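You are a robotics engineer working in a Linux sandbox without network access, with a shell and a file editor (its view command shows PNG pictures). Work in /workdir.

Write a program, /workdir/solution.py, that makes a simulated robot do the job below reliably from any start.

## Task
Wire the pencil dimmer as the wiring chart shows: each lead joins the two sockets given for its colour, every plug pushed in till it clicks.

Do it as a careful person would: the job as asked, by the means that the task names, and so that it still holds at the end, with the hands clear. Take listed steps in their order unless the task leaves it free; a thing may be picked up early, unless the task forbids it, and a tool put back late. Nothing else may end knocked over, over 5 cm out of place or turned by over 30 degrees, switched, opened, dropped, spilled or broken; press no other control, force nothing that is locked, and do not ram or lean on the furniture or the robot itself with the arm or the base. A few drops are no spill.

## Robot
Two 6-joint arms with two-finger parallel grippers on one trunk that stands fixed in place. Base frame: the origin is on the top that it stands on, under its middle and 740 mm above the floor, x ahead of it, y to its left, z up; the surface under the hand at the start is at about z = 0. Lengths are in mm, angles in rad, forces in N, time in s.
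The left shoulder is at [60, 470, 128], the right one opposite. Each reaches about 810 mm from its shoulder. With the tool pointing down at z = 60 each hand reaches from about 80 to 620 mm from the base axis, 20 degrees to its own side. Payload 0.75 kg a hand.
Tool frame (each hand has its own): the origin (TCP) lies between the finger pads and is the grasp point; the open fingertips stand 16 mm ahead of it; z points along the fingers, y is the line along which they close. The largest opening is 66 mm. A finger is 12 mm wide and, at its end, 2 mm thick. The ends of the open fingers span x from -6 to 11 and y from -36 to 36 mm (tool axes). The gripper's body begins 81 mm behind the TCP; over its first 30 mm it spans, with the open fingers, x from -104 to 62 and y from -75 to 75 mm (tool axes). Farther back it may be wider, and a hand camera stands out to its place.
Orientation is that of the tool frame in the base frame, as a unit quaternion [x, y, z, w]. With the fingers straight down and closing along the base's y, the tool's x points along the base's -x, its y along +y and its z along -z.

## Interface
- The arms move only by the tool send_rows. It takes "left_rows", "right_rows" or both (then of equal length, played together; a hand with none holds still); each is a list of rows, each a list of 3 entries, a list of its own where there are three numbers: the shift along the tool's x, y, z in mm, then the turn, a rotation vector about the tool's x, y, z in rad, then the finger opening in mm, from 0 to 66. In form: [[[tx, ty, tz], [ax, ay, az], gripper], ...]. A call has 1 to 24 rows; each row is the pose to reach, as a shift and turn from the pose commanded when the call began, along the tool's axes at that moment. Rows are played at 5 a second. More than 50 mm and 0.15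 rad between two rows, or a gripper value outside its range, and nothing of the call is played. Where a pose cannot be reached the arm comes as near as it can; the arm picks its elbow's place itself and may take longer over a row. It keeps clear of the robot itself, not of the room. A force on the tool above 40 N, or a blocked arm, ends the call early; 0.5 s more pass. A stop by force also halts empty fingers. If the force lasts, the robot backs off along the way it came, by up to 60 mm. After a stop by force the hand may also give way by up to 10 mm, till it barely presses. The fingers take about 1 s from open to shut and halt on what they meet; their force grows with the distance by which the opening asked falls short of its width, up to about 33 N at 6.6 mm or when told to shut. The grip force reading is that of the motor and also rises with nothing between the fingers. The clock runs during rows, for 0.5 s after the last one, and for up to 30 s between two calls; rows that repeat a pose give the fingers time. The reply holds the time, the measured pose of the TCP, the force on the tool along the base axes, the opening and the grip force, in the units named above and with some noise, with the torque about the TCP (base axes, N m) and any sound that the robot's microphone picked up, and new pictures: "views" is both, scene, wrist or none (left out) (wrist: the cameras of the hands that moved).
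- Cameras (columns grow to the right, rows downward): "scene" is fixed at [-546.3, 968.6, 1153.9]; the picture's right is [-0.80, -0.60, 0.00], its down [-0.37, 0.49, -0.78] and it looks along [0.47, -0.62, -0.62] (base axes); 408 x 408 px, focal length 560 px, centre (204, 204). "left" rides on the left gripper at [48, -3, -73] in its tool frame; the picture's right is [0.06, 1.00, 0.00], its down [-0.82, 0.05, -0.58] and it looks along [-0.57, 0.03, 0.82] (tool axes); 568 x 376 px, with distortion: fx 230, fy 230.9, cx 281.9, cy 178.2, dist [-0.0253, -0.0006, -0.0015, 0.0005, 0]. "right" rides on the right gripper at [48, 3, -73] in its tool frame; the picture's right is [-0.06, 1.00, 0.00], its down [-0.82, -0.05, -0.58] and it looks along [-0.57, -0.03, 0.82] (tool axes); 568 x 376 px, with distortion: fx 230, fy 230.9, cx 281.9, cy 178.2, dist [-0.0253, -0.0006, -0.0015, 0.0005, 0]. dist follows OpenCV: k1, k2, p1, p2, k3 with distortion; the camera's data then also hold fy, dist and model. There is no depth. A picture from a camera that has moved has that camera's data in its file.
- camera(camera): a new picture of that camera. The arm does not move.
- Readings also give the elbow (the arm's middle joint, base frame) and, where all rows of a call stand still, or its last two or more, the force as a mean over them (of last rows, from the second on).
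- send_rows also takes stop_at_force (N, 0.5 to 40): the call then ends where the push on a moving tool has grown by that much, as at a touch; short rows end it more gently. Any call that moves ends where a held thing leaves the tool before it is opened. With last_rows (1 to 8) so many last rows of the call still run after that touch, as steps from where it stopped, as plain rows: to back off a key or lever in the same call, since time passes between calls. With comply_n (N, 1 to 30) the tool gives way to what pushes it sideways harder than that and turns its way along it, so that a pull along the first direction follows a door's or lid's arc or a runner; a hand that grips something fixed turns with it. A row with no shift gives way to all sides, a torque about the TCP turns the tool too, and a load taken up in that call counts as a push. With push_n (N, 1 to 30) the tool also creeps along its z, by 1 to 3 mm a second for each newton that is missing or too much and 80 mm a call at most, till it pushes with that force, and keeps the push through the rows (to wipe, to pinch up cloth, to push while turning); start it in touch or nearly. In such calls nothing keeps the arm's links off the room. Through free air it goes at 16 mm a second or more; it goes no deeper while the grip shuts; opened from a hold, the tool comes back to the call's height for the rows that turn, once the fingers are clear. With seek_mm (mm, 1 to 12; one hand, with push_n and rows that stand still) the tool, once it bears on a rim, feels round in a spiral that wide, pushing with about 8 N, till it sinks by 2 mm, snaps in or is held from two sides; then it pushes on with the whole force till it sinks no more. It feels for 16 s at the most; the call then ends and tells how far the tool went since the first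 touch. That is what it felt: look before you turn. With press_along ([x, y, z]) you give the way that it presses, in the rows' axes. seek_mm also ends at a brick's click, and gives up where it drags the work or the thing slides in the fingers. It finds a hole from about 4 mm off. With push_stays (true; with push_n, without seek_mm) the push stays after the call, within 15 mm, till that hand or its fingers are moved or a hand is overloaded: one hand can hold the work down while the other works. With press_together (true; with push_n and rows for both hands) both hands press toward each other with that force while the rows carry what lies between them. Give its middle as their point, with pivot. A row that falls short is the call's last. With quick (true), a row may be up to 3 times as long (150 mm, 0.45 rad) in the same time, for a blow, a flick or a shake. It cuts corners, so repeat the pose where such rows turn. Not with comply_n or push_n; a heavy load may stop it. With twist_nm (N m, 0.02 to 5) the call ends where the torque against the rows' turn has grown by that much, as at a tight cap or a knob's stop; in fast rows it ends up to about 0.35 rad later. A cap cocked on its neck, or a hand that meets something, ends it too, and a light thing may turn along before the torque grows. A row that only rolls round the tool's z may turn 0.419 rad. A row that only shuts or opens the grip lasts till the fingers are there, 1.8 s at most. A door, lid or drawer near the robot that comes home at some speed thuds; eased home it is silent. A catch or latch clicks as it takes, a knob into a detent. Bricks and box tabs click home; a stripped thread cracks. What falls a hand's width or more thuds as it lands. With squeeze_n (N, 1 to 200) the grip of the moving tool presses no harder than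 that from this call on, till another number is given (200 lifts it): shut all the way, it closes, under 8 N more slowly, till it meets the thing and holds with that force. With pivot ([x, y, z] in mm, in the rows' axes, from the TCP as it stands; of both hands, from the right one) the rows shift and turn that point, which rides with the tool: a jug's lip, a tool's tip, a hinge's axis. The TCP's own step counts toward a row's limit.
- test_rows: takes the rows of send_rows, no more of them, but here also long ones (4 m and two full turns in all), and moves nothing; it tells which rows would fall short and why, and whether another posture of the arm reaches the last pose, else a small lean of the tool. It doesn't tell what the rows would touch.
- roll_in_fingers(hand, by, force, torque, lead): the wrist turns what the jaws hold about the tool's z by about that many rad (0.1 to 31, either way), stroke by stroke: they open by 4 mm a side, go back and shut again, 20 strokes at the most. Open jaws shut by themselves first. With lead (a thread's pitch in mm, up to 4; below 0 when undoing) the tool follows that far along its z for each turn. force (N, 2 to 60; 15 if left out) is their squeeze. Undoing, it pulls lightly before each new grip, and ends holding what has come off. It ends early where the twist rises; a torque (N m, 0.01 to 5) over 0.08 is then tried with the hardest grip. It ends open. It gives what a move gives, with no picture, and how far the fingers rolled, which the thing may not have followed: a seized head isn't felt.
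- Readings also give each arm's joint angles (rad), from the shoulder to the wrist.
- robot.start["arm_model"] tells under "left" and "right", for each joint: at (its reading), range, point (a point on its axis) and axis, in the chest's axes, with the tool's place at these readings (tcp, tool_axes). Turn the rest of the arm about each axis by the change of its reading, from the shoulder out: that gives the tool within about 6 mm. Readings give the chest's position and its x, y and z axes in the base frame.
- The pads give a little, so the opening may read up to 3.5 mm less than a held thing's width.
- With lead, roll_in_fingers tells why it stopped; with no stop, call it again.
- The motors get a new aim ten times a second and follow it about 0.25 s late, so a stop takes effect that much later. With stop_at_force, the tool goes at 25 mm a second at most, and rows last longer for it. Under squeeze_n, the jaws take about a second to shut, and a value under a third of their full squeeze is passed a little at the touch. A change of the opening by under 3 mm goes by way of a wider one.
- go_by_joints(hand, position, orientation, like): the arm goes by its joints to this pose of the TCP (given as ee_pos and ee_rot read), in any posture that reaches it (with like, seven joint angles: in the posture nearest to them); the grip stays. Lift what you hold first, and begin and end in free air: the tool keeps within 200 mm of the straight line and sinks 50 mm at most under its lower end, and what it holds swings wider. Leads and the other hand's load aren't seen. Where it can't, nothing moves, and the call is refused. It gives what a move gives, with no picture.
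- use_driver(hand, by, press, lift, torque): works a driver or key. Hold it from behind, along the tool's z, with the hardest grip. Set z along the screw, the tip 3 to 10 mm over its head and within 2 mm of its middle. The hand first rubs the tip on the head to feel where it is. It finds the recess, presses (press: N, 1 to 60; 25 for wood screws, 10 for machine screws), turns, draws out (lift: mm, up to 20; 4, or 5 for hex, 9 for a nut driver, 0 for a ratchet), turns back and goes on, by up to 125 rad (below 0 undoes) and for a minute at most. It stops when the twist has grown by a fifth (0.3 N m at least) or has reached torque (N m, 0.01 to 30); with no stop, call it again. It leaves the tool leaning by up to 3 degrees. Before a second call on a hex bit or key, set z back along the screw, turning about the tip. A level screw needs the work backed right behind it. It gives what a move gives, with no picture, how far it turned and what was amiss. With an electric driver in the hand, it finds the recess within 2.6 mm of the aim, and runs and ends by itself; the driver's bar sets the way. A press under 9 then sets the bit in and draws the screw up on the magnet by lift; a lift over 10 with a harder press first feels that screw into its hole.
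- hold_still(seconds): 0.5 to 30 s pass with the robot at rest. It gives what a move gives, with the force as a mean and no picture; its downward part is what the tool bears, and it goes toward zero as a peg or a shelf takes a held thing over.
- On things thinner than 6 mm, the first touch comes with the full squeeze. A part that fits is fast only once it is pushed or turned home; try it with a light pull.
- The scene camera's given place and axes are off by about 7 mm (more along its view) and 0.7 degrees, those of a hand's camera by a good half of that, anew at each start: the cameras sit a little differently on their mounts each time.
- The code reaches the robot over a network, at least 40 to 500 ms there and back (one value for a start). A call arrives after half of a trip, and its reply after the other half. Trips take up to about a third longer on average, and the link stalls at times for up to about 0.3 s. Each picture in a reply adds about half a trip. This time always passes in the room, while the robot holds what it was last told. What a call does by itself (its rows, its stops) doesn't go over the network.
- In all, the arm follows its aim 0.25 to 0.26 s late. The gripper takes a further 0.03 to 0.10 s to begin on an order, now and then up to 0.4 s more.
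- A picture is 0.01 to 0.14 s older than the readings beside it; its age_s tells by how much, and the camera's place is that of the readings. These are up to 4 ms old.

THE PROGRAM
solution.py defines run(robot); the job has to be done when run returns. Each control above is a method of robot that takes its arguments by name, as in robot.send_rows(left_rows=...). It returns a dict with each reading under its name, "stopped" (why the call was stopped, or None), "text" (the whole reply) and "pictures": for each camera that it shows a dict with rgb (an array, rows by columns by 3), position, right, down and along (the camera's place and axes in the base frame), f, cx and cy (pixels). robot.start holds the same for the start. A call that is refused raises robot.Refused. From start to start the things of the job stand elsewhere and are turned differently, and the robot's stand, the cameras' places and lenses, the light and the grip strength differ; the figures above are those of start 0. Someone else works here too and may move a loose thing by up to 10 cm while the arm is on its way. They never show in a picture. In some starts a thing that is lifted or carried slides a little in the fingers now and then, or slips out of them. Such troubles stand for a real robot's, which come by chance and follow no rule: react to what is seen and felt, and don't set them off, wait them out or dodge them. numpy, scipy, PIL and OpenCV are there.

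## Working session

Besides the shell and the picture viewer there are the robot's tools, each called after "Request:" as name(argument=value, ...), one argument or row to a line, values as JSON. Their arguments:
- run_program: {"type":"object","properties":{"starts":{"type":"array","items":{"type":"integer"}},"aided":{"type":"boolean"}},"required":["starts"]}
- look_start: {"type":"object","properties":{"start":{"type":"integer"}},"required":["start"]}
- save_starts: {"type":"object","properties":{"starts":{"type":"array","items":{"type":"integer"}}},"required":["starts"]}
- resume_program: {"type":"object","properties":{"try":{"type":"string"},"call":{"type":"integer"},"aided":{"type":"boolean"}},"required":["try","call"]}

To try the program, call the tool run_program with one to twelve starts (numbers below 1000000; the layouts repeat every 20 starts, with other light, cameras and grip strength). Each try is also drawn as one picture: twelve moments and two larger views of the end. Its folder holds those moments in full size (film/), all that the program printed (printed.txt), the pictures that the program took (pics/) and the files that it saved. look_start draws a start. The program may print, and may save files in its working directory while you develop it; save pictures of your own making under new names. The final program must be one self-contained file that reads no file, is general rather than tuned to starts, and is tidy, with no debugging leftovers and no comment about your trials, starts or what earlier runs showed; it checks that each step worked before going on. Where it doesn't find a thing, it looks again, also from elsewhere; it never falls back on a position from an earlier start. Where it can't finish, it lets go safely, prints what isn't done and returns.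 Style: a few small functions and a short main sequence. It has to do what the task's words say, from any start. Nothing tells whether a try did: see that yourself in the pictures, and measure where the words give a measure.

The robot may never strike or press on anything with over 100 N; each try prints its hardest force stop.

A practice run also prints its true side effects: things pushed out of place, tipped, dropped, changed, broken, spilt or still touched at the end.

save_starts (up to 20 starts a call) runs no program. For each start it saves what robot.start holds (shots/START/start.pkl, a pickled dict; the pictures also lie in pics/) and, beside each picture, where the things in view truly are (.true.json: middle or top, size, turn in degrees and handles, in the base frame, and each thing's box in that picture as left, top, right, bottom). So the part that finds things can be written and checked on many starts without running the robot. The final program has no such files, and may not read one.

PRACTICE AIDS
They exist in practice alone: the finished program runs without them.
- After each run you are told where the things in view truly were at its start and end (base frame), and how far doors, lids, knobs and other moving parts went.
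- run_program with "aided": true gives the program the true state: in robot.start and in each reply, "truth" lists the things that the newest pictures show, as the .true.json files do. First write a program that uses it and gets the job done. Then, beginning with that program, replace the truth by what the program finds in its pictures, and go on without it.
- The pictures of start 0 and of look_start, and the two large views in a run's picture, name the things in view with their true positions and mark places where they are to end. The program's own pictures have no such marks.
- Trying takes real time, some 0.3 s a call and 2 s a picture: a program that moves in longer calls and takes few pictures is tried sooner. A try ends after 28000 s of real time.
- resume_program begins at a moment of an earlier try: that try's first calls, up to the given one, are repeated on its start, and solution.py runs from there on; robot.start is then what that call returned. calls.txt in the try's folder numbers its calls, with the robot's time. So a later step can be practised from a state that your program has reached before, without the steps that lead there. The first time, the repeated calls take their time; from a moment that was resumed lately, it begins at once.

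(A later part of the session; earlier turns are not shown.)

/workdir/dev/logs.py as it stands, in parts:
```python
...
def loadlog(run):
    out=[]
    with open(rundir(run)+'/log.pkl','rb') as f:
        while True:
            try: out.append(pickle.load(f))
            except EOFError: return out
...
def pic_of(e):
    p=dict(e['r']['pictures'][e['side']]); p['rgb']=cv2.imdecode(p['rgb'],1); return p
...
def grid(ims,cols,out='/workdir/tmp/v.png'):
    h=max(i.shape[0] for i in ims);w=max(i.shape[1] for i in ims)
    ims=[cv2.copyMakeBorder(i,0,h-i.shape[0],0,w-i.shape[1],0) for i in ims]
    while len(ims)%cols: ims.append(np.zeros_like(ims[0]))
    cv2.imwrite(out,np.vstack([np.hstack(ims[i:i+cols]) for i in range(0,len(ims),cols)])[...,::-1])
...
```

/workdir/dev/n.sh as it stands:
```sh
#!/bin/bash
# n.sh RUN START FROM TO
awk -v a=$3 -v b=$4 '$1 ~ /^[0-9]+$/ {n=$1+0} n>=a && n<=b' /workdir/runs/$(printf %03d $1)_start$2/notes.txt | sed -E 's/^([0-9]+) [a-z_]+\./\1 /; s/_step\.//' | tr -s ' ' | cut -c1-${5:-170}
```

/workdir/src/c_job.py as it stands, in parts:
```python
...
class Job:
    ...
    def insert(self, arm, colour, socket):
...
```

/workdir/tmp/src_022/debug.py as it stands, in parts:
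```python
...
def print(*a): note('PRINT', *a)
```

```bash
cd /workdir && cat src/c_job.py
```

```text
# ---------------------------------------------------------------- grips

# What a hand holds: a plug's middle and axis in the hand's axes, or one of these.
BY_WIRE, ASKEW = 'by its wire', 'askew'
WIRE_HOLD, THINNEST = 65., .25
LIKELY, PLAIN = .65, .85
SEEMS_NEARER = 1.  # blur makes a held plug look this much nearer to the camera than it is


def serves(arm, socket):
    return arm.sign * SOCKETS[socket, 1] > 0


def grip_angle(axis):
    return np.degrees(np.arctan2(axis[0], axis[2]))


def usable(held):
    """Whether a plug can go into a socket as it is held."""
    return isinstance(held, tuple) and 30 < grip_angle(held[1]) < 61 and -4 < held[0] @ held[1] < 15


def grasp_axes(axis, below, angle):
    """Hand axes with the fingers at an angle (degrees) to a plug, the camera on the side `below`."""
    below, angle = unit(below - axis * (below @ axis)), np.radians(angle)
    x, z = np.sin(angle) * axis + np.cos(angle) * below, np.cos(angle) * axis - np.sin(angle) * below
    return np.column_stack([x, np.cross(z, x), z])


def shut_on(arm, middle, axis):
    arm.grip(0)
    if not 8 < arm.width < 14:
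        raise Setback('the fingers have missed the plug')
    place, axes = arm.hand()
    arm.held = (middle - place) @ axes * [1, 0, 1], unit(axis @ axes * [1, 0, 1])


def improve_hang(holder, middle, axis):
    """Raises a plug that hangs too low and rights one that a kink in its wire tips up; False if there is no need."""
    place, axes = holder.hand()
    low, tipped = middle[2] < 78, holder.held is BY_WIRE and axis[2] > -.9
    if low or tipped:
        holder.go_near(place + max(100 - middle[2], 0) * UP, rotation(tipped * .8 * np.cross(axis, -UP)) @ axes)
    return low or tipped


def socket_pose(arm, socket, held, heading):
    """The pose of a hand in which the plug that it holds stands upright with its tip on a socket."""
    middle, axis = held
    axes = arm.leaning(heading, grip_angle(axis))
    return SOCKETS[socket] - axes @ (middle + TO_TIP * axis), axes


def measure_grip(arm, colour, place, axes):
    """Looks at the held plug on the way down to a socket. The pictures tell its middle well, its lean only roughly."""
    views = []
    for height in (75, 50, 25):
        arm.go(place + height * UP, axes)
        views.append(arm.look())
    for view in views:
        view.place, view.axes = views[-1].place, views[-1].axes
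    (place, axes), (middle, axis) = arm.hand(), arm.held
    middle, seen_axis, score = find_plug(views, colour, place + axes @ middle, 10, axes @ axis, .05)
    middle, seen_axis = (middle - place) @ axes, seen_axis @ axes
    axis = unit(axis + seen_axis) if np.linalg.norm(seen_axis - axis) < .17 else seen_axis
    arm.held = (middle, axis) if score > PLAIN else ASKEW


def touch(arm, spot, axes):
    """Sets the pin down and presses lightly. Returns where it first touched and whether it sank in."""
    for height in (14, 8, 5, 3, 2.5, 2, 1.5):
        arm.nudge(spot + height * UP, axes, touching=height == 14)
        if height <= 3 and np.linalg.norm((arm.hand()[0] - spot)[:2]) < .9:
            break
    arm.nudge(spot - 1.5 * UP, axes, touching=True)
    first = now = arm.hand()[0]
    for force in (4, 7, 7):
        arm.press(np.r_[spot[:2], now[2] - 1.5], axes, force)
        now = arm.hand()[0]
        if now[2] < first[2] - 4:
            return now, True
    return first, False


def enter(arm, colour, socket, heading):
    """Feels for the hole, each time where it is then most likely, and returns the pose in which the pin went in."""
    place, axes = socket_pose(arm, socket, arm.held, heading)
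    forth, aside = np.mgrid[-7:7.1:.25, -5:5.1:.25].reshape(2, -1, 1)
    offsets = (forth - SEEMS_NEARER) * np.cross(axes[:, 1], UP) + aside * axes[:, 1]
    odds = 1 / (6 + forth ** 2 + 3 * aside ** 2).ravel()
    for _ in range(9):
        measure_grip(arm, colour, place, axes)
        if not usable(arm.held) or abs(axes[:, 2] @ UP + arm.held[1][2]) > .08:
            raise Setback('the plug has shifted in the fingers')
        place, axes = socket_pose(arm, socket, arm.held, heading)
        reached, sank = touch(arm, place + offsets[odds.argmax()], axes)
        if sank:
            return np.r_[reached[:2], place[2]], axes
        odds *= np.clip(np.linalg.norm((place + offsets - reached)[:, :2], axis=1) / 1.9, .5, 1) ** 3
    arm.held = ASKEW
    raise Setback('the pin does not find the hole')


def push_home(arm, place, axes):
    """Pushes until the plug jumps home with a click. One that binds is let go for a moment, so that it can straighten."""
    for forces in ((5, 9, 12, 15), (9, 13, 17), (9, 13, 17, 21)):
        for force in forces:
            height = arm.hand()[0][2]
            arm.press(place - PIN_LENGTH * UP, axes, force)
            if CLICK_IN in arm.heard and (height - arm.hand()[0][2] > 1.8 or force >= 17):
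                return
        if arm.hand()[0][2] > place[2] - 9:
            break
        swing({arm: arm.q})
        arm.grip(18)
        arm.grip(0)
        place = np.r_[arm.hand()[0][:2], place[2]]
        if arm.width < 8:
            break
    if CLICK_IN not in arm.heard:
        pull_out(arm, place, axes)
        raise Setback('the plug does not click')


def hold_panel(arm, y):
    """Presses the panel down with shut fingers between the rows of sockets."""
    arm.opening, axes = 0, arm.leaning(60, 22)
    arm.go_near(np.array([0, y, 130]), axes)
    arm.look()
    for z in (50, 12, 3):
        arm.nudge(np.array([0, y, z]), axes, touching=True)
    arm.press(arm.hand()[0] - 2 * UP, axes, 12)


def pull_out(arm, place, axes):
    """Draws a plug from its socket; the pop that this makes is not taken for a mishap."""
    heard = set(arm.heard)
    for force in (5, 10, 14, 18, 22, 26):
        arm.press(place - 5 * UP, axes, -force)
        if arm.hand()[0][2] > place[2] - 7:
            break
    arm.go(place + 25 * UP, axes)
    arm.heard = heard


def leave(arm):
    """Takes the load off a seated plug and lets go of it."""
    arm.held = None
    swing({arm: arm.q})
    arm.release()
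    arm.rise()


# ---------------------------------------------------------------- the job

class Job:
    """One hand lifts a lead by a plug, the other takes the end that hangs down, then the plugs go in one by one."""

    def __init__(self, robot):
        self.seated = {}  # the colour in each socket whose plug has clicked
        self.arms = Arm(robot, 'left', self.seated), Arm(robot, 'right', self.seated)
        self.survey = []  # views of the lying leads
        self.tried = []  # places where no plug could be picked up
        self.setbacks = 0  # since the last step that worked
        self.latest = None  # the arm that last took a hanging end

    @property
    def hanging_place(self):
        return np.array([-110, -self.arms[1].model[PANEL_PLACE][1], 330])

    @property
    def least_score(self):
        """How well a plug has to be seen; less will do after setbacks."""
        return LIKELY * .9 ** min(self.setbacks, 3)

    def other(self, arm):
        return self.arms[arm is self.arms[0]]

    def calibrate(self):
        for arm in self.arms:
            self.other(arm).park()
            arm.calibrate()
        arm.park()

    def read_wiring(self):
        for (x, z, tilt), arm in itertools.product(((20, 190, 62), (60, 190, 52), (20, 220, 52)), self.arms):
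            arm.go_near(np.array([x, 100, z]), arm.leaning(20, tilt))
            wiring = read_chart(arm.look())
            arm.park()
            if wiring:
                return wiring
        raise Setback('the chart cannot be read')

    def look_around(self):
        views = []
        for arm in self.arms:
            for x, y, tilt in ((40, 250, 5), (-10, 150, 10), (-65, 260, 5), (-100, 140, 5), (-130, 260, -5), (-160, 150, -10)):
                arm.go_near(np.array([x, arm.sign * y, 175]), arm.leaning(0, tilt))
                views.append(arm.look())
            arm.park()
        return views

    def look_at(self, arm, target, heading, tilt, distance=85):
        place, axes = target - distance * arm.leaning(heading, tilt + 10)[:, 2], arm.leaning(heading, tilt)
        while clearance(arm, place, axes, self.seated) < 30 and place[2] < 150:
            place = place + 10 * UP
        arm.go_near(place, axes)
        return arm.look()

    def plan_pick(self, middle, axis, sockets):
        """Merit, arm, place and axes of the best grip on a lying plug; a flat grip can go into a socket as it is."""
        plans = []
        for arm, angle, flip in itertools.product(self.arms, (48, 54, 75, 90, 110), (1, -1)):
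            axes = grasp_axes(axis, UP, angle) * [flip, flip, 1]
            place = middle - 3 * axis
            place[2] = max(place[2] - 4, floor_under(place) + 4.5)
            ease = min(clearance(arm, place, axes, self.seated), 7, 50 * min(slack(arm.joints(place + z * UP, axes)) for z in (0, 90)))
            flat = angle < 60 and flip == 1 and any(serves(arm, s) for s in sockets)
            plans.append((ease + 2 * flat - abs(angle - (48 if flat else 90)) / 50 + arm.sign * middle[1] / 500, arm, place, axes))
        return max(plans, key=lambda plan: plan[0])

    def choose_plug(self, colour, sockets):
        """Middle and axis of the plug by which a lying lead is best picked up."""
        self.survey = self.survey or self.look_around()
        plugs = []
        for _ in range(3):
            shun = self.tried + [plug[0] for plug in plugs]
            plugs.append(find_plug(self.survey, colour, np.array([-60, 0, -8]), [212, 440, 24], np.zeros(3), [1, 1, .25], shun))
        best = max(plug[2] for plug in plugs)
        middle, axis, score = max(plugs, key=lambda p: self.plan_pick(*p[:2], sockets)[0] + 40 * min(p[2], .88 * best) - p[0][0] / 100)
        if score < .2:
            self.tried = []
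            raise Setback('no plug is in sight')
        self.tried = [*self.tried[-1:], middle]
        return middle, axis

    def pick_up(self, colour, sockets):
        middle, axis = self.choose_plug(colour, sockets)
        arm = self.plan_pick(middle, axis, sockets)[1]
        arm.go_near(np.r_[min(middle[0], 20), middle[1], 150], arm.leaning(80, 20))
        views = [self.look_at(arm, middle, heading, 15) for heading in (80, -20)]
        middle, axis, score = find_plug(views, colour, middle, 24, np.zeros(3), [1, 1, .3])
        merit, chosen, place, axes = self.plan_pick(middle, axis, sockets)
        if score < self.least_score or merit < -3:
            raise Setback('no plug can be gripped there')
        if chosen is not arm:
            arm.rise()
            arm.park()
            arm = chosen
        arm.opening = NARROW
        arm.go_near(np.r_[min(place[0], 20), place[1], 130], axes)
        arm.go(place + 45 * UP, axes)
        if find_plug([arm.look()], colour, middle, 3, axis, .05)[2] < self.least_score:
            raise Setback('the plug has moved')
        for height in (22, 10, 3, 0):
            arm.nudge(place + height * UP, axes, touching=height < 5)
        shut_on(arm, middle, axis)
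        self.tried = []

    def hang(self, arm):
        """Lifts a lead clear, turned anew after each setback; returns where its free end should be, and how far off."""
        self.other(arm).rise()
        self.other(arm).park()
        arm.rise()
        x, y, z = arm.hand()[0]
        if z < 280:
            arm.go_near(np.array([min(x, 30), y, 320]), arm.leaning(70, 48))
        arm.go_near(self.hanging_place, arm.leaning(50 + 35 * (self.setbacks % 3), 48))
        return arm.hand()[0] + [25, 0, -230], 80

    def present(self, arm, socket):
        """Holds the plug that hangs from the gripped wire out to the other hand; returns the same as hang."""
        self.other(arm).park()
        heading = 90 + 18 * (self.setbacks % 3)
        arm.go_near(np.array([-100, SOCKETS[socket, 1] + 50 * arm.sign, 160]), arm.leaning(heading, 66))
        return arm.hand()[0] - WIRE_HOLD * UP, 35

    def sight(self, arm, colour, guess, doubt):
        """Two views of a hanging plug, its middle and its axis, once it has been seen at the same place twice."""
        arm.opening = WIDE
        views, last, adjusted = [], None, False
        for heading in (50, 90, 45, 95, 55, 100, 40, 80, 45, 85):
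            target, distance = (guess, 55 + 1.25 * doubt) if last is None else (last, 90)
            views.append(self.look_at(arm, target, heading, 46, distance))
            if len(views) < 2:
                continue
            middle, axis, score = find_plug(views[-2:], colour, guess, doubt * np.array([1, 1, .75]), -UP, .4)
            if score < self.least_score or last is None or np.linalg.norm(middle - last) > 4:
                last = middle if score > self.least_score + .2 - .03 * len(views) else None
            elif not adjusted and improve_hang(self.other(arm), middle, axis):
                views, last, adjusted = [], None, True
            else:
                return views[-2:], middle, axis
        raise Setback('no plug hangs there')

    def take_plug(self, arm, colour, guess, doubt):
        """Grips a hanging plug in the way in which it can go into a socket."""
        def merit(axes):
            ease = min(slack(arm.joints(middle - way * axes[:, 2], axes)) for way in (0, 40))
            turn = np.linalg.norm(rotation_vector(axes.T @ arm.leaning(50, 52)))
            return min(clearance(arm, middle, axes, self.seated), hand_gap(middle, axes, self.other(arm)) - 8, 60 * ease, 15) - 10 * turn

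        views, middle, axis = self.sight(arm, colour, guess, doubt)
        axes = max((grasp_axes(axis, -arm.leaning(heading, 90)[:, 2], 52) for heading in range(-40, 141, 10)), key=merit)
        if hand_gap(middle, axes, self.other(arm)) < 13 or clearance(arm, middle, axes, self.seated) < 0:
            raise Setback('there is no room to grip the plug')
        back = np.cross(axes[:, 1], axis)
        arm.opening, self.latest = HALF_OPEN, arm
        arm.go(middle + 30 * back - 5 * axis, axes)
        middle, axis, _ = find_plug(views + [arm.look()], colour, middle, 4, axis, .05)
        axes = grasp_axes(axis, back, 52)
        for way in (14, 3, 0):
            arm.nudge(middle - 6 * axis + 5 * axes[:, 2] + way * back, axes)
        shut_on(arm, middle, axis)

    def take_wire(self, arm, colour, guess, doubt):
        """Grips the wire a little above a hanging plug."""
        views, middle, _ = self.sight(arm, colour, guess, doubt)
        near = middle + WIRE_HOLD * UP
        place = find_wire(views + [self.look_at(arm, near, heading, 60) for heading in (90, 50)], colour, near)
        arm.opening, self.latest, axes = HALF_OPEN, arm, arm.leaning(50, 72)
        arm.go(place - 30 * axes[:, 2], axes)
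        for way in (9, -3, -7):
            arm.nudge(place - way * axes[:, 2], axes)
        arm.grip(0)
        if arm.width < THINNEST:
            raise Setback('the fingers have missed the wire')
        arm.held = BY_WIRE

    def move_both(self, poses):
        """Moves both hands together; one that is up high first steps aside."""
        for arm in self.arms:
            if arm.hand()[0][2] > 280:
                arm.go(self.hanging_place + [0, 130 * arm.sign, -90], arm.leaning(45, 48))
        swing({arm: arm.joints(*pose) for arm, pose in poses.items()})

    def let_go(self, arm):
        """Leaves a lead hanging from the other hand, or else lays it between the rows of sockets, where nothing can hook it."""
        other = self.other(arm)
        if not other.held:
            tethers = [s for s, colour in self.seated.items() if list(self.seated.values()).count(colour) == 1]
            outward = min([250, *(195 + arm.sign * SOCKETS[tethers, 1])])
            arm.rise()
            for height in (120, 58):
                arm.go_near(np.array([0, arm.sign * outward, height]), arm.leaning(50, 48))
        elif arm.held is not BY_WIRE:
            self.move_both({a: (self.hanging_place + [0, 85 * a.sign, -140], a.leaning(50, 50)) for a in self.arms})
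            self.move_both({other: (self.hanging_place, other.leaning(50, 48)),
                            arm: (self.hanging_place + [10, 50 * arm.sign, -205], arm.leaning(50, 65))})
        arm.release()

    def roomiest_heading(self, arm, socket, held):
        def merit(heading):
            place, axes = socket_pose(arm, socket, held, heading)
            ease = min(slack(arm.joints(place + z * UP, axes)) for z in (-PIN_LENGTH, 60))
            return min(clearance(arm, place - PIN_LENGTH * UP, axes, self.seated.keys() - {socket}), 13, 50 * ease) - abs(heading - 30) / 25
        return max(range(0, 91, 5), key=merit)

    def insert(self, arm, colour, socket):
        other, heading = self.other(arm), self.roomiest_heading(arm, socket, arm.held)
        place, axes = socket_pose(arm, socket, arm.held, heading)
        self.move_both({arm: (place + 85 * UP, axes), other: (SOCKETS[socket] + [-10, 130 * other.sign, 150], other.leaning(60, 50))})
        arm.heard.discard(CLICK_IN)
        push_home(arm, *enter(arm, colour, socket, heading))
        self.seated[socket] = colour
        leave(arm)

    def grip_seated(self, socket):
        """Grips the plug in a socket; returns the arm and the pose in which it would have the plug's tip on the socket."""
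        arm = next(a for a in self.arms if serves(a, socket))
        axis = np.array([np.sin(.87), 0, np.cos(.87)])
        held = 6 * axis - 4 * UP, axis
        place, axes = socket_pose(arm, socket, held, self.roomiest_heading(arm, socket, held))
        for a in self.arms:
            a.rise()
        self.other(arm).park()
        arm.opening = NARROW
        for height in (80, 0):
            arm.go(place - 40 * axes[:, 2] + height * UP, axes)
            arm.look()
        for way in (25, 10, 2, 0):
            arm.nudge(place - PIN_LENGTH * UP - way * axes[:, 2], axes)
        shut_on(arm, SOCKETS[socket] + (TO_TIP - PIN_LENGTH) * UP, -UP)
        return arm, place, axes

    def unplug(self, socket):
        """Takes a lead by its seated plug again, so that the loose end can be hung up."""
        arm, place, axes = self.grip_seated(socket)
        del self.seated[socket]
        hold_panel(self.other(arm), -arm.sign * max(150 - abs(SOCKETS[socket, 1]), 60))
        pull_out(arm, place, axes)

    def step(self, colour, sockets):
        """Does the next thing that a lead needs, going by what the hands hold."""
        if not self.grips_hold():
            raise Setback('the lead has slipped')
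        empty = [s for s in sockets if s not in self.seated]
        holders = [arm for arm in self.arms if arm.held]
        ready = {arm: s for s in empty for arm in holders if serves(arm, s) and usable(arm.held)}
        spare = [arm for arm in holders if arm not in ready and (arm.held is not BY_WIRE or len(holders) > len(empty))]
        if not holders and len(empty) == 2:
            self.pick_up(colour, sockets)
        elif not holders:
            self.unplug(*self.seated.keys() & sockets)
        elif len(holders) < len(empty):
            taker = self.other(holders[0])
            take = self.take_wire if ready and not any(serves(taker, s) for s in sockets) else self.take_plug
            take(taker, colour, *self.hang(holders[0]))
        elif spare:
            self.let_go(min(spare, key=lambda arm: arm is self.latest))
        elif ready:
            self.insert(*[(arm, colour, s) for arm, s in ready.items()][0])
        else:
            self.take_plug(self.other(holders[0]), colour, *self.present(holders[0], empty[0]))

    def grips_hold(self):
        """Updates what the hands hold from how far they are open; False if one has lost its lead."""
        lost = [arm for arm in self.arms if arm.held and arm.width < THINNEST]
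        for arm in self.arms:
            arm.held = None if arm in lost else ASKEW if isinstance(arm.held, tuple) and arm.width < 8 else arm.held
        return not lost

    def recover(self):
        """Backs off after a setback, which may have moved the leads or the panel."""
        self.survey = []
        self.grips_hold()
        for arm in self.arms:
            arm.wary = True
            for action in ([arm.rise, arm.look] if arm.held else [arm.release, arm.rise, arm.park]):
                with contextlib.suppress(Setback):
                    action()

    def clear_hands(self):
        for arm in self.arms:
            with contextlib.suppress(Setback):
                if arm.held:
                    self.let_go(arm)
                arm.rise()
                arm.park()

    def wire(self, colour, sockets):
        """Works on a lead until both plugs are seated; after many setbacks in a row it is laid down and picked up afresh."""
        for _ in range(30):
            try:
                self.step(colour, sockets)
                self.setbacks = 0
            except Setback as setback:
                print(f'{colour} lead: {setback}')
                self.setbacks += 1
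                self.recover()
                if self.setbacks % 6 == 0:
                    self.clear_hands()
            if self.seated.keys() >= set(sockets):
                break
        self.clear_hands()

    def secure(self):
        """After a plug was heard to come loose: forgets those that have left their sockets and presses the others home."""
        views = self.look_around()
        for arm in self.arms:
            arm.heard.clear()
        for socket, colour in list(self.seated.items()):
            if find_plug(views, colour, SOCKETS[socket] + 12 * UP, 2, -UP, .03)[2] < .4:
                del self.seated[socket]
        for socket in list(self.seated):
            try:
                arm, place, axes = self.grip_seated(socket)
                for force in (8, 13, 17):
                    arm.press(place - PIN_LENGTH * UP, axes, force)
                leave(arm)
            except Setback:
                self.recover()

    def missing(self, wiring):
        """The colours that are still to be wired, in a handy order."""
        return sorted((c for c in wiring if not self.seated.keys() >= set(wiring[c])), key=lambda c: awkwardness(wiring[c]))


def awkwardness(sockets):
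    """Back row first, and last the leads at the panel's ends, which the hands have to pass over."""
    x, y, _ = SOCKETS[sockets].mean(0)
    return abs(y) > 100, -x, y


def run(robot):
    job = Job(robot)
    try:
        job.calibrate()
        wiring = job.read_wiring()
        for _ in range(3):
            for colour in job.missing(wiring):
                job.wire(colour, wiring[colour])
            if any(POP_OUT in arm.heard for arm in job.arms):
                job.secure()
        print('Not wired:', ', '.join(job.missing(wiring)) or 'nothing')
    except Setback as setback:
        job.clear_hands()
        print(f'Not done, as {setback}. Sockets with a plug:', sorted(socket + 1 for socket in job.seated))
```

```bash
cd /workdir && cat src/debug.py src/faults.py; cat dev/mk2.py; cat dev/s2.sh dev/f.sh; ls runs | tail; df -h /workdir | tail -1; nproc
```

```text
# ================= development only
import pickle, base64, sys, time, traceback
np.set_printoptions(precision=1, suppress=True, linewidth=200)
cv2.setNumThreads(1)
ARMS, LAST, NCALL = {}, {}, [0]
def note(*a):
    with open('notes.txt', 'a') as f: f.write(' '.join(str(x) for x in a) + '\n')
def caller():
    f, out = sys._getframe(2), []
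    while f and f.f_code.co_name != 'run':
        if f.f_code.co_name not in ('play', 'swing', '<lambda>', '<listcomp>', '_look', 'call', 'w', '_play'): out.append(f.f_code.co_name)
        f = f.f_back
    return '.'.join(out[::-1][-3:])
def snapshot(r, **kw):
    r = dict(r); r.pop('arm_model', None)
    r['pictures'] = {c: {**p, 'rgb': cv2.imencode('.png', p['rgb'])[1]} for c, p in r.get('pictures', {}).items()}
    st = {s: {k: (tuple(v) if isinstance(v, tuple) else v) for k, v in a.__dict__.items() if k not in ('robot', 'other')} for s, a in ARMS.items()}
    with open('log.pkl', 'ab') as f: pickle.dump(dict(n=NCALL[0], r=r, state=st, **kw), f)
class Spy:
    def __init__(s, robot): s.robot, s.start, s.Refused = robot, robot.start, robot.Refused
    def __getattr__(s, name):
        def call(**kw):
            NCALL[0] += 1
            r = LAST['r'] = getattr(s.robot, name)(**kw)
            return r
        return call
_play0, _look0, _init0 = play, Arm.look, Arm.__init__
def play(paths, **kw):
    r = _play0(paths, **kw); tag = caller()
    extra = [l for l in r['text'].split('\n') if not l.startswith(('time_s', 'left_', 'right_', 'chest', 'left joints', 'right joints', 'stops so far'))]
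    for a in paths:
        note(NCALL[0], tag, a.side[0].upper(), r['time_s'], a.hand()[0], 'lag', np.round((a.aim - a.q) * 1000).astype(int), 'F', np.round(r.get(a.side + '_mean force', r[a.side + '_force'])).astype(int), 'w', a.width, *extra)
    snapshot(r, tag=tag)
    return r
def _look(a, *k, **kw):
    before = a.hand()[0]; v = _look0(a, *k, **kw); tag = caller()
    note(NCALL[0], tag, 'LOOK', a.side[0].upper(), 'moved', a.hand()[0] - before)
    v.n, v.truth = NCALL[0], LAST['r'].get('truth')
    snapshot(LAST['r'], tag=tag, side=a.side)
    return v
def _init(a, robot, side, seated):
    if STATE: a.__dict__.update(pickle.loads(base64.b64decode(STATE))[side]); a.robot = robot
    else: _init0(a, robot, side, seated)
    ARMS[side] = a
Arm.look, Arm.__init__ = _look, _init
if 'STATE' not in globals(): STATE = None
else:
    NCALL[0] = CALL0
    Arm.calibrate = lambda a: None
_run0 = run
def run(robot):
    t = time.process_time()
    try: _run0(Spy(robot))
    except Exception: note(traceback.format_exc()); print('EXC', traceback.format_exc()[-60:])
    note('cpu', time.process_time() - t)
def panel_of(truth):
    nom = {'red': (-98, 1), 'green': (0, 1), 'orange': (98, 1), 'yellow': (-98, -1), 'blue': (0, -1), 'black': (98, -1)}
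    a, b = [], []
    for c, (x, s) in nom.items():
        P = [t['centre'] for t in truth if t['name'] == c + ' banana plug']
        if len(P) == 2: a.append(x + 241.4j * s); b.append(np.mean(P, 0) @ [1, 1j, 0])
    a, b = np.array(a), np.array(b); k = np.vdot(a - a.mean(), b - b.mean()); k /= abs(k); o = b.mean() - k * a.mean()
    return np.array([o.real, o.imag, 36]), rotation([0, 0, np.angle(k)])
def true_plugs(truth, colour, panel):
    lead = [t for t in truth if t['name'] == colour + ' patch lead']
    out = []
    for t in truth:
        if t['name'] == colour + ' banana plug':
            c = np.array(t['centre']); ax = -UP
            if lead:
                k = np.array(lead[0]['corners']); d = abs(np.linalg.norm(k - c, axis=1) - 27)
                if d.min() < 3: ax = unit(c - k[d.argmin()])
            out.append(((c - panel[0]) @ panel[1], ax @ panel[1], t['tilt']))
    return out
if 'Job' in globals():
    _find0, _jinit0, _step0, _rec0, _chart0 = find_plug, Job.__init__, Job.step, Job.recover, read_chart
    PANEL, NREC = [None], [0]
    def find_plug(views, colour, *a):
        p, ax, s = _find0(views, colour, *a); o = ''
        for v in views[::-1]:
            T = true_plugs(v.truth, colour, PANEL[0]) if v.truth and PANEL[0] else []
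            if T:
                ce, ta, tl = min(T, key=lambda x: np.linalg.norm(x[0] - p)); sd = unit(np.cross(ta, ce - views[-1].place)); B = np.array([np.cross(sd, ta), sd, ta])
                o = f'err {B @ (p - ce)} ang {np.degrees(B @ ax)[:2]}'
                if np.linalg.norm(p - ce) < 20: break
        note('  FIND', [v.n for v in views][-3:], colour, '%.2f' % s, p, (ax * 100).round().astype(int), o)
        with open('finds.pkl', 'ab') as f: pickle.dump(dict(tag=caller(), views=[v.n for v in views], colour=colour, args=a, out=(p, ax, s), panel=PANEL[0]), f)
        return p, ax, s
    def read_chart(v):
        w = _chart0(v); note('CHART', w); return w
    def _jinit(j, robot):
        _jinit0(j, robot)
        if STATE: j.seated = j.arms[1].seated = j.arms[0].seated
        elif 'truth' in robot.start: PANEL[0] = panel_of(robot.start['truth'])
    def _step(j, colour, sockets):
        note('STEP', colour, sorted(j.seated), [(round(grip_angle(a.held[1])), a.held[0]) if isinstance(a.held, tuple) else a.held for a in j.arms])
        for a in j.arms:
            if isinstance(a.held, str): a.held = BY_WIRE if a.held == BY_WIRE else ASKEW
        try: _step0(j, colour, sockets)
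        except Setback as e:
            note('SETBACK', e); NREC[0] += 1
            if NREC[0] > MAXREC: raise RuntimeError('too many')
            raise
    Job.__init__, Job.step = _jinit, _step
    MAXREC = 14
def print(*a): note('PRINT', *a)


# ================= development only: the harness lets go of leads itself, to exercise the recovery
MAXREC = 20
FAULTS, CUR = {}, [None]
_jinit1, _hang1, _insert1, _wire1, _present1 = Job.__init__, Job.hang, Job.insert, Job.wire, Job.present
def _jinit2(j, robot):
    _jinit1(j, robot)
    d = np.random.default_rng(int(abs(robot.start['left_ee_pos'][0] * 1000 + robot.start['right_ee_pos'][1] * 10)))
    for c, k in zip(d.permutation(['red', 'blue']), ['high', d.choice(['after', 'askew'])]): FAULTS[str(c)] = str(k)
    FAULTS[str(d.choice(['orange', 'black', 'green', 'yellow']))] = str(d.choice(['askew', 'askew', 'after']))
    note('PRINT faults', FAULTS)
def due(kind):
    if FAULTS.get(CUR[0]) == kind:
        del FAULTS[CUR[0]]; return True
def drop(arm, kind):
    arm.grip(30); arm.grip(30); arm.grip(0)
    raise Setback('FAULT ' + kind)
def _wire2(j, colour, sockets):
    CUR[0] = colour; _wire1(j, colour, sockets)
def _hang2(j, arm):
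    if due('low'):
        arm.rise(); drop(arm, 'low')
    if due('drag'):
        p, R = arm.hand(); dx = 70 if p[0] < 0 else -80
        arm.go_near(p + 25 * UP, R); arm.go_near(p + [dx, np.sign(p[1]) * 30, 25], R); drop(arm, 'drag')
    if due('mid'):
        arm.rise(); p, R = arm.hand(); arm.go_near(np.array([min(p[0], 30), p[1], 320]), arm.leaning(70, 48))
        arm.go_near((arm.hand()[0] + j.hanging_place) / 2, arm.leaning(60, 48)); drop(arm, 'mid')
    out = _hang1(j, arm)
    if due('high'): drop(arm, 'high')
    return out
def _insert2(j, arm, colour, socket):
    other = j.other(arm)
    for kind, who, ok in (('first', arm, other.held), ('second', other, other.held), ('after', arm, not other.held)):
        if ok and due(kind):
            place, axes = socket_pose(arm, socket, arm.held, 30)
            j.move_both({arm: (place + 85 * UP, axes), other: (SOCKETS[socket] + [-10, 130 * other.sign, 150], other.leaning(60, 50))})
            drop(who, kind)
    if not other.held and due('askew'):
        arm.held = ASKEW; raise Setback('FAULT askew')
    _insert1(j, arm, colour, socket)
Job.__init__, Job.hang, Job.insert, Job.wire = _jinit2, _hang2, _insert2, _wire2
"""mk2.py a.py,b.py [rundir call]"""
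import sys,pickle,base64
sys.path.insert(0,'/workdir/dev')
from logs import *
src=''
for f in sys.argv[1].split(','):
    if f=='debug' and len(sys.argv)>2:
        e=[e for e in loadlog(sys.argv[2]) if e['n']<=int(sys.argv[3])][-1]
        src+=f"\nSTATE = {base64.b64encode(pickle.dumps(e['state']))!r}\nCALL0 = {sys.argv[3]}\n"
    src+=open(f'/workdir/src/{f}.py').read()
open('/workdir/solution.py','w').write(src)
compile(src,'s','exec')
python3 /workdir/dev/sum.py $1 | sed 's/ SNAP/!/g; s/the plug has shifted in the fingers/shift/g; s/no plug can be gripped there/nogrip/g; s/no plug hangs there/nohang/g; s/the fingers have missed the/missed/g; s/the pin does not find the hole/nohole/g; s/the plug does not click/noclick/g;s/stopped in row[^*]*/FORCE/g; s/a pose is out of reach/reach/g' | grep -E '^0|\*\*|PRINT' | sed -E 's/( 1?\.[0-9]{2})+//g; s/\*\*/*/g' | cut -c1-700
bash /workdir/dev/n.sh $1 $2 $3 $4 190 | grep -v "${5:-LOOK\|PRINT}" | sed -E 's/ lag \[[^]]*\]//; s/ [0-9]+\.[0-9] \[/ [/; s/_(hang|insert)2\.//' | cut -c1-135
019_start118
019_start119
020_start106
021_start118
022_start106
022_start118
022_start40
022_start45
022_start51
022_start52
/dev/vda        252G  9.4G   72G  12% /
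2
```

```bash
cd /workdir && bash dev/s2.sh 022; bash dev/f.sh 022 45 925 950
```

```text
022_start106 
  PRINT faults {'blue': 'high', 'red': 'askew', 'green': 'askew'} chart ok 
  green: |195 |208 |225 e0p2! |246 *FAULT askew* |250 |254 POP |276 |297 e0p2! |319 e0p1! 
  blue: |442 |455 THUD, THUD *FAULT high* |469 |508 |528 |533 |558 e1p2! |580 *nohang* |607 *nohang* |634 *nohang* |661 *nohang* |688 *nohang* |716 *nohang* |752 *FORCE* POP |774 |792 e0p2! |822 *nohang* |849 *nohang* |876 *nohang* |903 *there is no room to grip the plug* |922 *nohang* |949 *nohang* |983 POP |1005 |1027 e0p1! |1047 *there is no room to grip the plug* |1066 *nohang* |1093 *nohang* |1120 |1141 
  red: |1151 |1190 |1210 e0p5! |1237 |1251 |1253 *FAULT askew* |1258 |1262 POP |1285 |1305 e0p2! |1328 |1342 |1344 e1p2! 
  blue: |1594 POP |1616 |1636 e1p2! |1660 |1681 |1683 *FORCE* |1711 POP |1733 |1753 e0p1! |1773 |1787 |1789 e3p5! 
  PRINT Not wired: nothing 
022_start118 
  PRINT faults {'red': 'high', 'blue': 'after', 'orange': 'askew'} chart ok 
  orange: |26 |65 |82 e0p2! |103 *FAULT askew* |107 |111 POP |135 |152 e0p1! |172 e0p1! 
  blue: |437 |450 |470 e0p1! |492 |506 |508 *FAULT after* |518 POP |540 |560 e0p1! |580 |594 |596 e0p2! 
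  red: |618 |657 THUD *FAULT high* |671 |711 |731 *shift* |742 |746 |767 e0p1! |789 |805 |807 e0p2! 
  PRINT Not wired: nothing 
022_start40 
  PRINT faults {'blue': 'high', 'red': 'after', 'black': 'askew'} chart ok 
  black: |126 |139 |156 e0p2! |177 *FAULT askew* |181 |185 POP |209 |226 e0p1! |246 e0p2! 
  blue: |444 |457 THUD *FAULT high* |471 |511 |527 |532 |549 e0p1! |570 |592 |594 e0p2! 
  red: |617 |630 |652 e1p1! |673 |687 |689 *FAULT after* |699 POP |721 |741 e0p2! |762 |776 |778 e1p3! 
  PRINT Not wired: nothing 
022_start45 
  PRINT faults {'red': 'high', 'blue': 'after', 'yellow': 'after'} chart ok 
  yellow: |284 |297 |314 |319 |333 e2p3! |386 *FAULT after* |396 POP |418 |437 e1p2! |459 e0p2! 
  blue: |481 |520 |540 e0p1! |562 |576 |578 *FAULT after* |588 POP |611 |631 e1p2! |661 |675 |677 e1p4! 
  red: |705 |744 THUD *FAULT high* |758 |797 |817 e0p5! |845 *missed plug* |871 *missed plug* |897 *missed plug* |923 THUD STOPPED IN ROW 1 (RIGHT H *missed plug* |949 *missed plug* |975 |996 |998 *shift* |1010 e0p2! 
  PRINT Not wired: nothing 
022_start51 
  PRINT faults {'red': 'high', 'blue': 'after', 'yellow': 'after'} chart ok 
  yellow: |298 |311 |330 e0p1! |350 *FAULT after* |360 POP |383 |402 e0p2! |423 e0p1! 
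  blue: |445 |484 |506 e0p1! |526 |540 |542 *FAULT after* |552 POP |575 |595 e1p1! |630 |644 |646 e0p2! 
  red: |669 |708 THUD *FAULT high* |722 |762 |784 e0p1! |804 *FORCE* |825 *FORCE* |830 *FORCE* |852 POP |873 *missed wire* |899 *missed wire* |920 *missed wire* |941 *missed wire* |962 *missed wire* |983 *missed wire* |1011 |1051 *missed wire* |1075 *missed wire* |1096 *missed wire* |1117 *missed wire* |1138 *missed wire* |1159 *missed wire* |1187 |1226 |1243 |1248 |1262 |1267 |1284 e0p1! |1304 *FORCE* |1334 POP |1356 |1380 e0p2! |1402 *the lead has slipped* |1408 POP |1430 *missed wire* 
  PRINT EXC       ^^^^^^^^^^^^^^^^^^^^^^^^^^^^^^ 
022_start52 
  PRINT faults {'red': 'high', 'blue': 'after', 'yellow': 'askew'} chart ok 
  yellow: |297 |310 |329 e0p2! |350 *FAULT askew* |354 |358 POP |382 |401 e0p2! |422 e0p1! 
  blue: |444 |483 |503 e1p1! |525 |539 |541 *FAULT after* |551 POP |574 |594 e0p2! |623 |637 |639 e0p4! 
  red: |670 |709 THUD *FAULT high* |723 |762 |782 |789 |806 e0p5! |833 |854 |856 e0p6! 
  PRINT Not wired: nothing 
```

```bash
cd /workdir && cat dev/n.sh; ls runs/022_start45 | head -20; awk '$1>=930 && $1<=950' runs/022_start45/notes.txt | cut -c1-260 | head -50
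```

```text
#!/bin/bash
# n.sh RUN START FROM TO
awk -v a=$3 -v b=$4 '$1 ~ /^[0-9]+$/ {n=$1+0} n>=a && n<=b' /workdir/runs/$(printf %03d $1)_start$2/notes.txt | sed -E 's/^([0-9]+) [a-z_]+\./\1 /; s/_step\.//' | tr -s ' ' | cut -c1-${5:-170}
calls.txt
film
film.png
finds.pkl
log.pkl
notes.txt
pics
printed.txt
solution.py
930 look_at.go_near.go L 1304.1 [-172.8  142.5  142.4] lag [-2  7  9  3 -4 -8] F [ 2 -1  5] w 65.6
931 take_plug.sight.look_at LOOK L moved [-0.5 -0.7  0.9]
932 improve_hang.go_near.go R 1307.3 [-103.9   85.7  156.1] lag [  0 -22   3 -24  -5  25] F [ 6 13  0] w 0.7
933 look_at.go_near.go L 1310.1 [-90.9 184.5 144.9] lag [  1   8   7 -15  -3   7] F [ 2 -3  2] w 65.6
934 take_plug.sight.look_at LOOK L moved [-1.1 -0.7  0.5]
935 look_at.go_near.go L 1313.2 [-145.2  168.6  138.6] lag [ -3 -12  10  18  -9 -25] F [  2 -11   2] w 65.6
936 take_plug.sight.look_at LOOK L moved [-1.  -0.4  1.1]
937 look_at.go_near.go L 1317.2 [-97.6 146.7 142.9] lag [  4  18  -6 -18  -1  12] F [-6  4 -2] w 65.6
938 take_plug.sight.look_at LOOK L moved [-0.9 -1.1  1.2]
939 step.take_plug.go L 1320.5 [-101.8  101.9   95.9] lag [ -1  16   8 -18   7  12] F [ 1 -2  5] w 44.5
940 _step.step.take_plug LOOK L moved [-0.7 -0.3  0. ]
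941 step.take_plug.nudge L 1322.4 [-105.8   80.6   94.3] lag [ -8  12   2 -26  -6  13] F [-5 10  2] w 44.5
942 step.take_plug.nudge L 1323.3 [-105.   72.   94.] lag [-15  12  -3 -23  -7   5] F [-5 14  2] w 44.5
943 step.take_plug.nudge L 1324.1 [-104.9   69.1   93.8] lag [-17  13  -5 -22  -3   7] F [-4 14  3] w 44.5
944 take_plug.shut_on.grip L 1325.6 [-97.6  71.7  89.6] lag [0 0 0 0 0 0] F [-5 13  1] w 0.0 heard: thud stopped in row 1 (right hand): the force on the tool passed its limit at 120 N (the readings are from after the stop); the commanded pose is now the measur
945 recover.release.grip L 1326.8 [-97.8  71.5  89.8] lag [ 0  0  0  2 -1 -1] F [-2  3  0] w 27.9
946 release.go_near.go L 1327.8 [-76.9 118.4 109.3] lag [  7 -20   6   9   7  -6] F [ 9 -9 -5] w 27.9
947 rise.go_near.go L 1328.7 [-75.5 118.8 131. ] lag [ -3 -19  -5   4   2  -4] F [ 0 -1 -8] w 27.9
948 wire.recover.park L 1332.2 [-83.1 338.7 166.9] lag [-7 -3 -8 14 20 -6] F [ 9 -7  3] w 66.0
949 _wire2.wire.recover LOOK R moved [-1.5 -3.2 -6.7]
950 step.present.park L 1333.6 [-83.8 339.3 166.9] lag [-3 -4 -7  9 15 -2] F [ 7 -5  1] w 66.0
```

```bash
cd /workdir && cat dev/logs.py | head -40; python3 dev/logs.py 022:45 3 0.9 925-950
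```

```text
import sys,pickle,cv2,numpy as np,glob,types
def rundir(run):
    a,_,b=str(run).partition(':')
    return glob.glob(f'/workdir/runs/{int(a):03d}_start{b or "*"}')[0]
def loadlog(run):
    out=[]
    with open(rundir(run)+'/log.pkl','rb') as f:
        while True:
            try: out.append(pickle.load(f))
            except EOFError: return out
def module(files):
    m=types.ModuleType('m'); exec(compile(''.join(open(f'/workdir/src/{f}.py').read() for f in files.split(',')),'m','exec'),m.__dict__); return m
def arm_of(e,m,side=None):
    a=m.Arm.__new__(m.Arm); a.__dict__.update(pickle.loads(pickle.dumps(e['state'][side or e['side']]))); return a
def pic_of(e):
    p=dict(e['r']['pictures'][e['side']]); p['rgb']=cv2.imdecode(p['rgb'],1); return p
def view_of(e,m):
    a=arm_of(e,m); v=a.view(pic_of(e),a.model); v.n=e['n']; v.free=a.past_fingers(v); return v
def grid(ims,cols,out='/workdir/tmp/v.png'):
    h=max(i.shape[0] for i in ims);w=max(i.shape[1] for i in ims)
    ims=[cv2.copyMakeBorder(i,0,h-i.shape[0],0,w-i.shape[1],0) for i in ims]
    while len(ims)%cols: ims.append(np.zeros_like(ims[0]))
    cv2.imwrite(out,np.vstack([np.hstack(ims[i:i+cols]) for i in range(0,len(ims),cols)])[...,::-1])
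if __name__=='__main__':
    L=loadlog(sys.argv[1]); cols=int(sys.argv[2]); sc=float(sys.argv[3]); tags=sys.argv[4:]
    ims=[]
    for e in L:
        def hit(t):
            if '-' in t: a,b=map(int,t.split('-')); return a<=e['n']<=b
            return t==str(e['n']) or (not t.isdigit() and t in e['tag'])
        if 'side' in e and (not tags or any(map(hit,tags))):
            im=cv2.resize(pic_of(e)['rgb'][::-1,::-1].copy(),None,fx=sc,fy=sc,interpolation=cv2.INTER_AREA)
            cv2.putText(im,f"{e['n']} {e['tag'][-24:]} {e['side'][0]}",(5,15),0,0.45,(0,255,255),1); ims.append(im)
    grid(ims,cols); print(len(ims))
8
```

View /workdir/tmp/v.png

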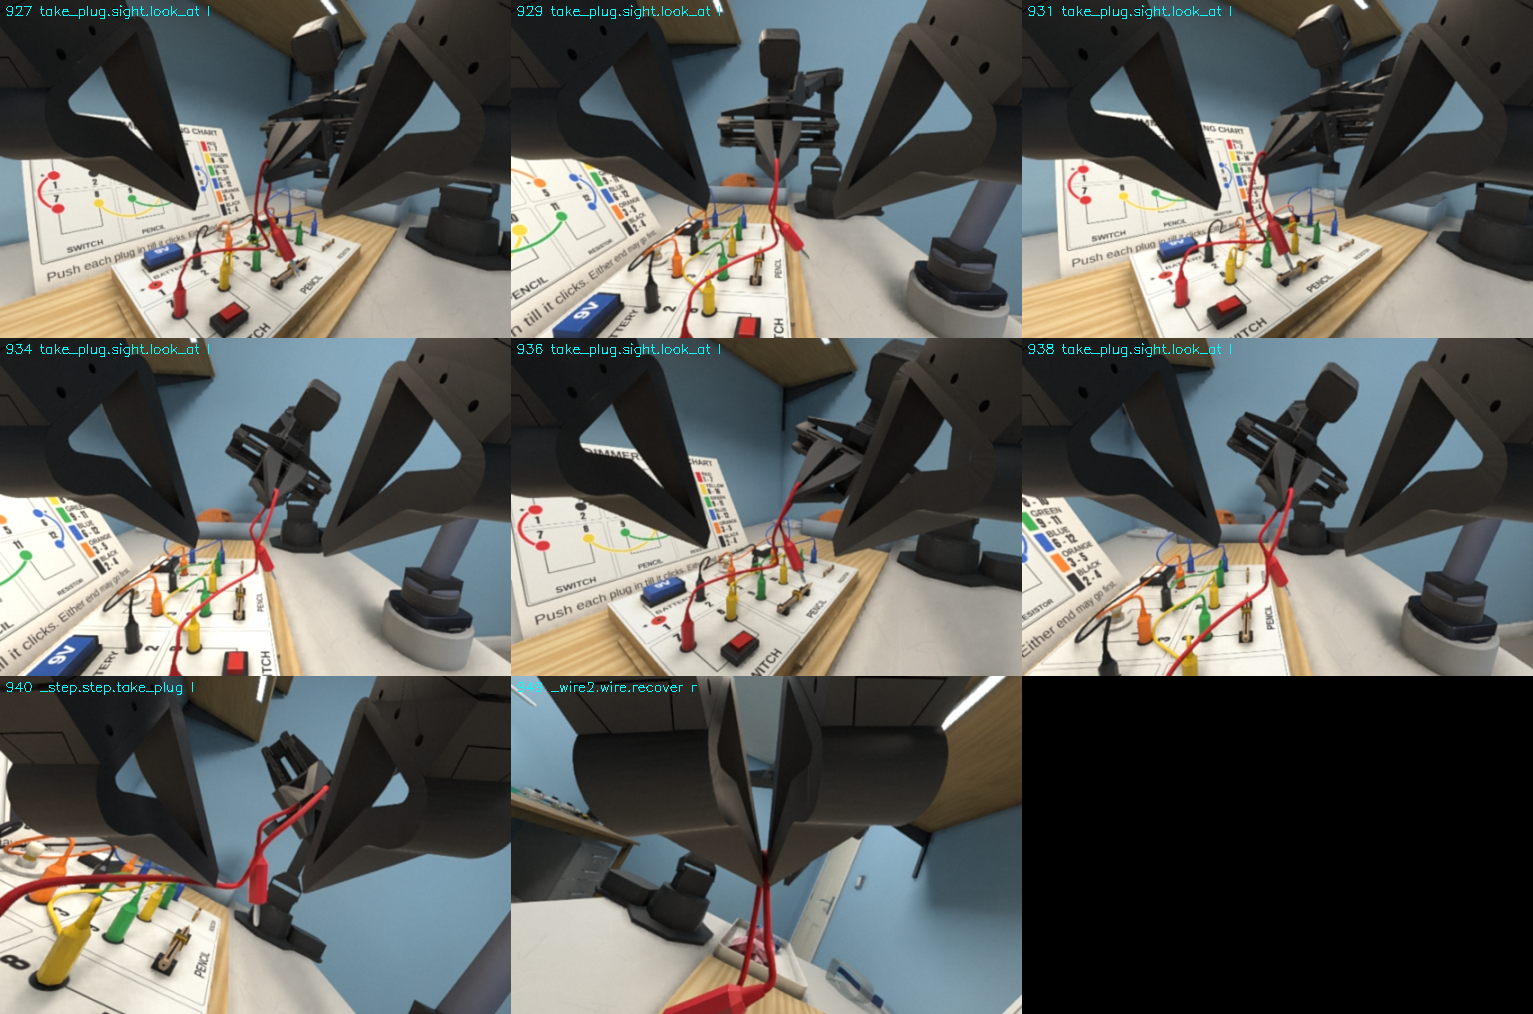

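```bash
cd /workdir && for s in 100 101 102 105; do grep -n "present" runs/019_start$s/notes.txt | awk '{print $1}' | cut -d: -f2 | tr '\n' ' '; echo; done; cat > tmp/pres.py <<'E'
import sys; sys.path.insert(0,'/workdir/dev')
from logs import *
ims=[]
for run in sys.argv[1:]:
    L=loadlog(run); on=False
    for e in L:
        if 'present' in e['tag']: on=True
        if on and 'side' in e and e['tag'].endswith('take_plug'):
            im=cv2.resize(pic_of(e)['rgb'][::-1,::-1].copy(),None,fx=.7,fy=.7,interpolation=cv2.INTER_AREA)
            cv2.putText(im,f"{run} {e['n']} {e['side'][0]}",(5,15),0,0.45,(0,255,255),1); ims.append(im); on=False
grid(ims,4); print(len(ims))
E
python3 tmp/pres.py 019:100 019:101 019:102 019:105 019:106 019:107 019:111 019:113
```

```text
408 409 499 500 
399 400 494 495 
440 441 574 575 
437 438 525 526 
16
```

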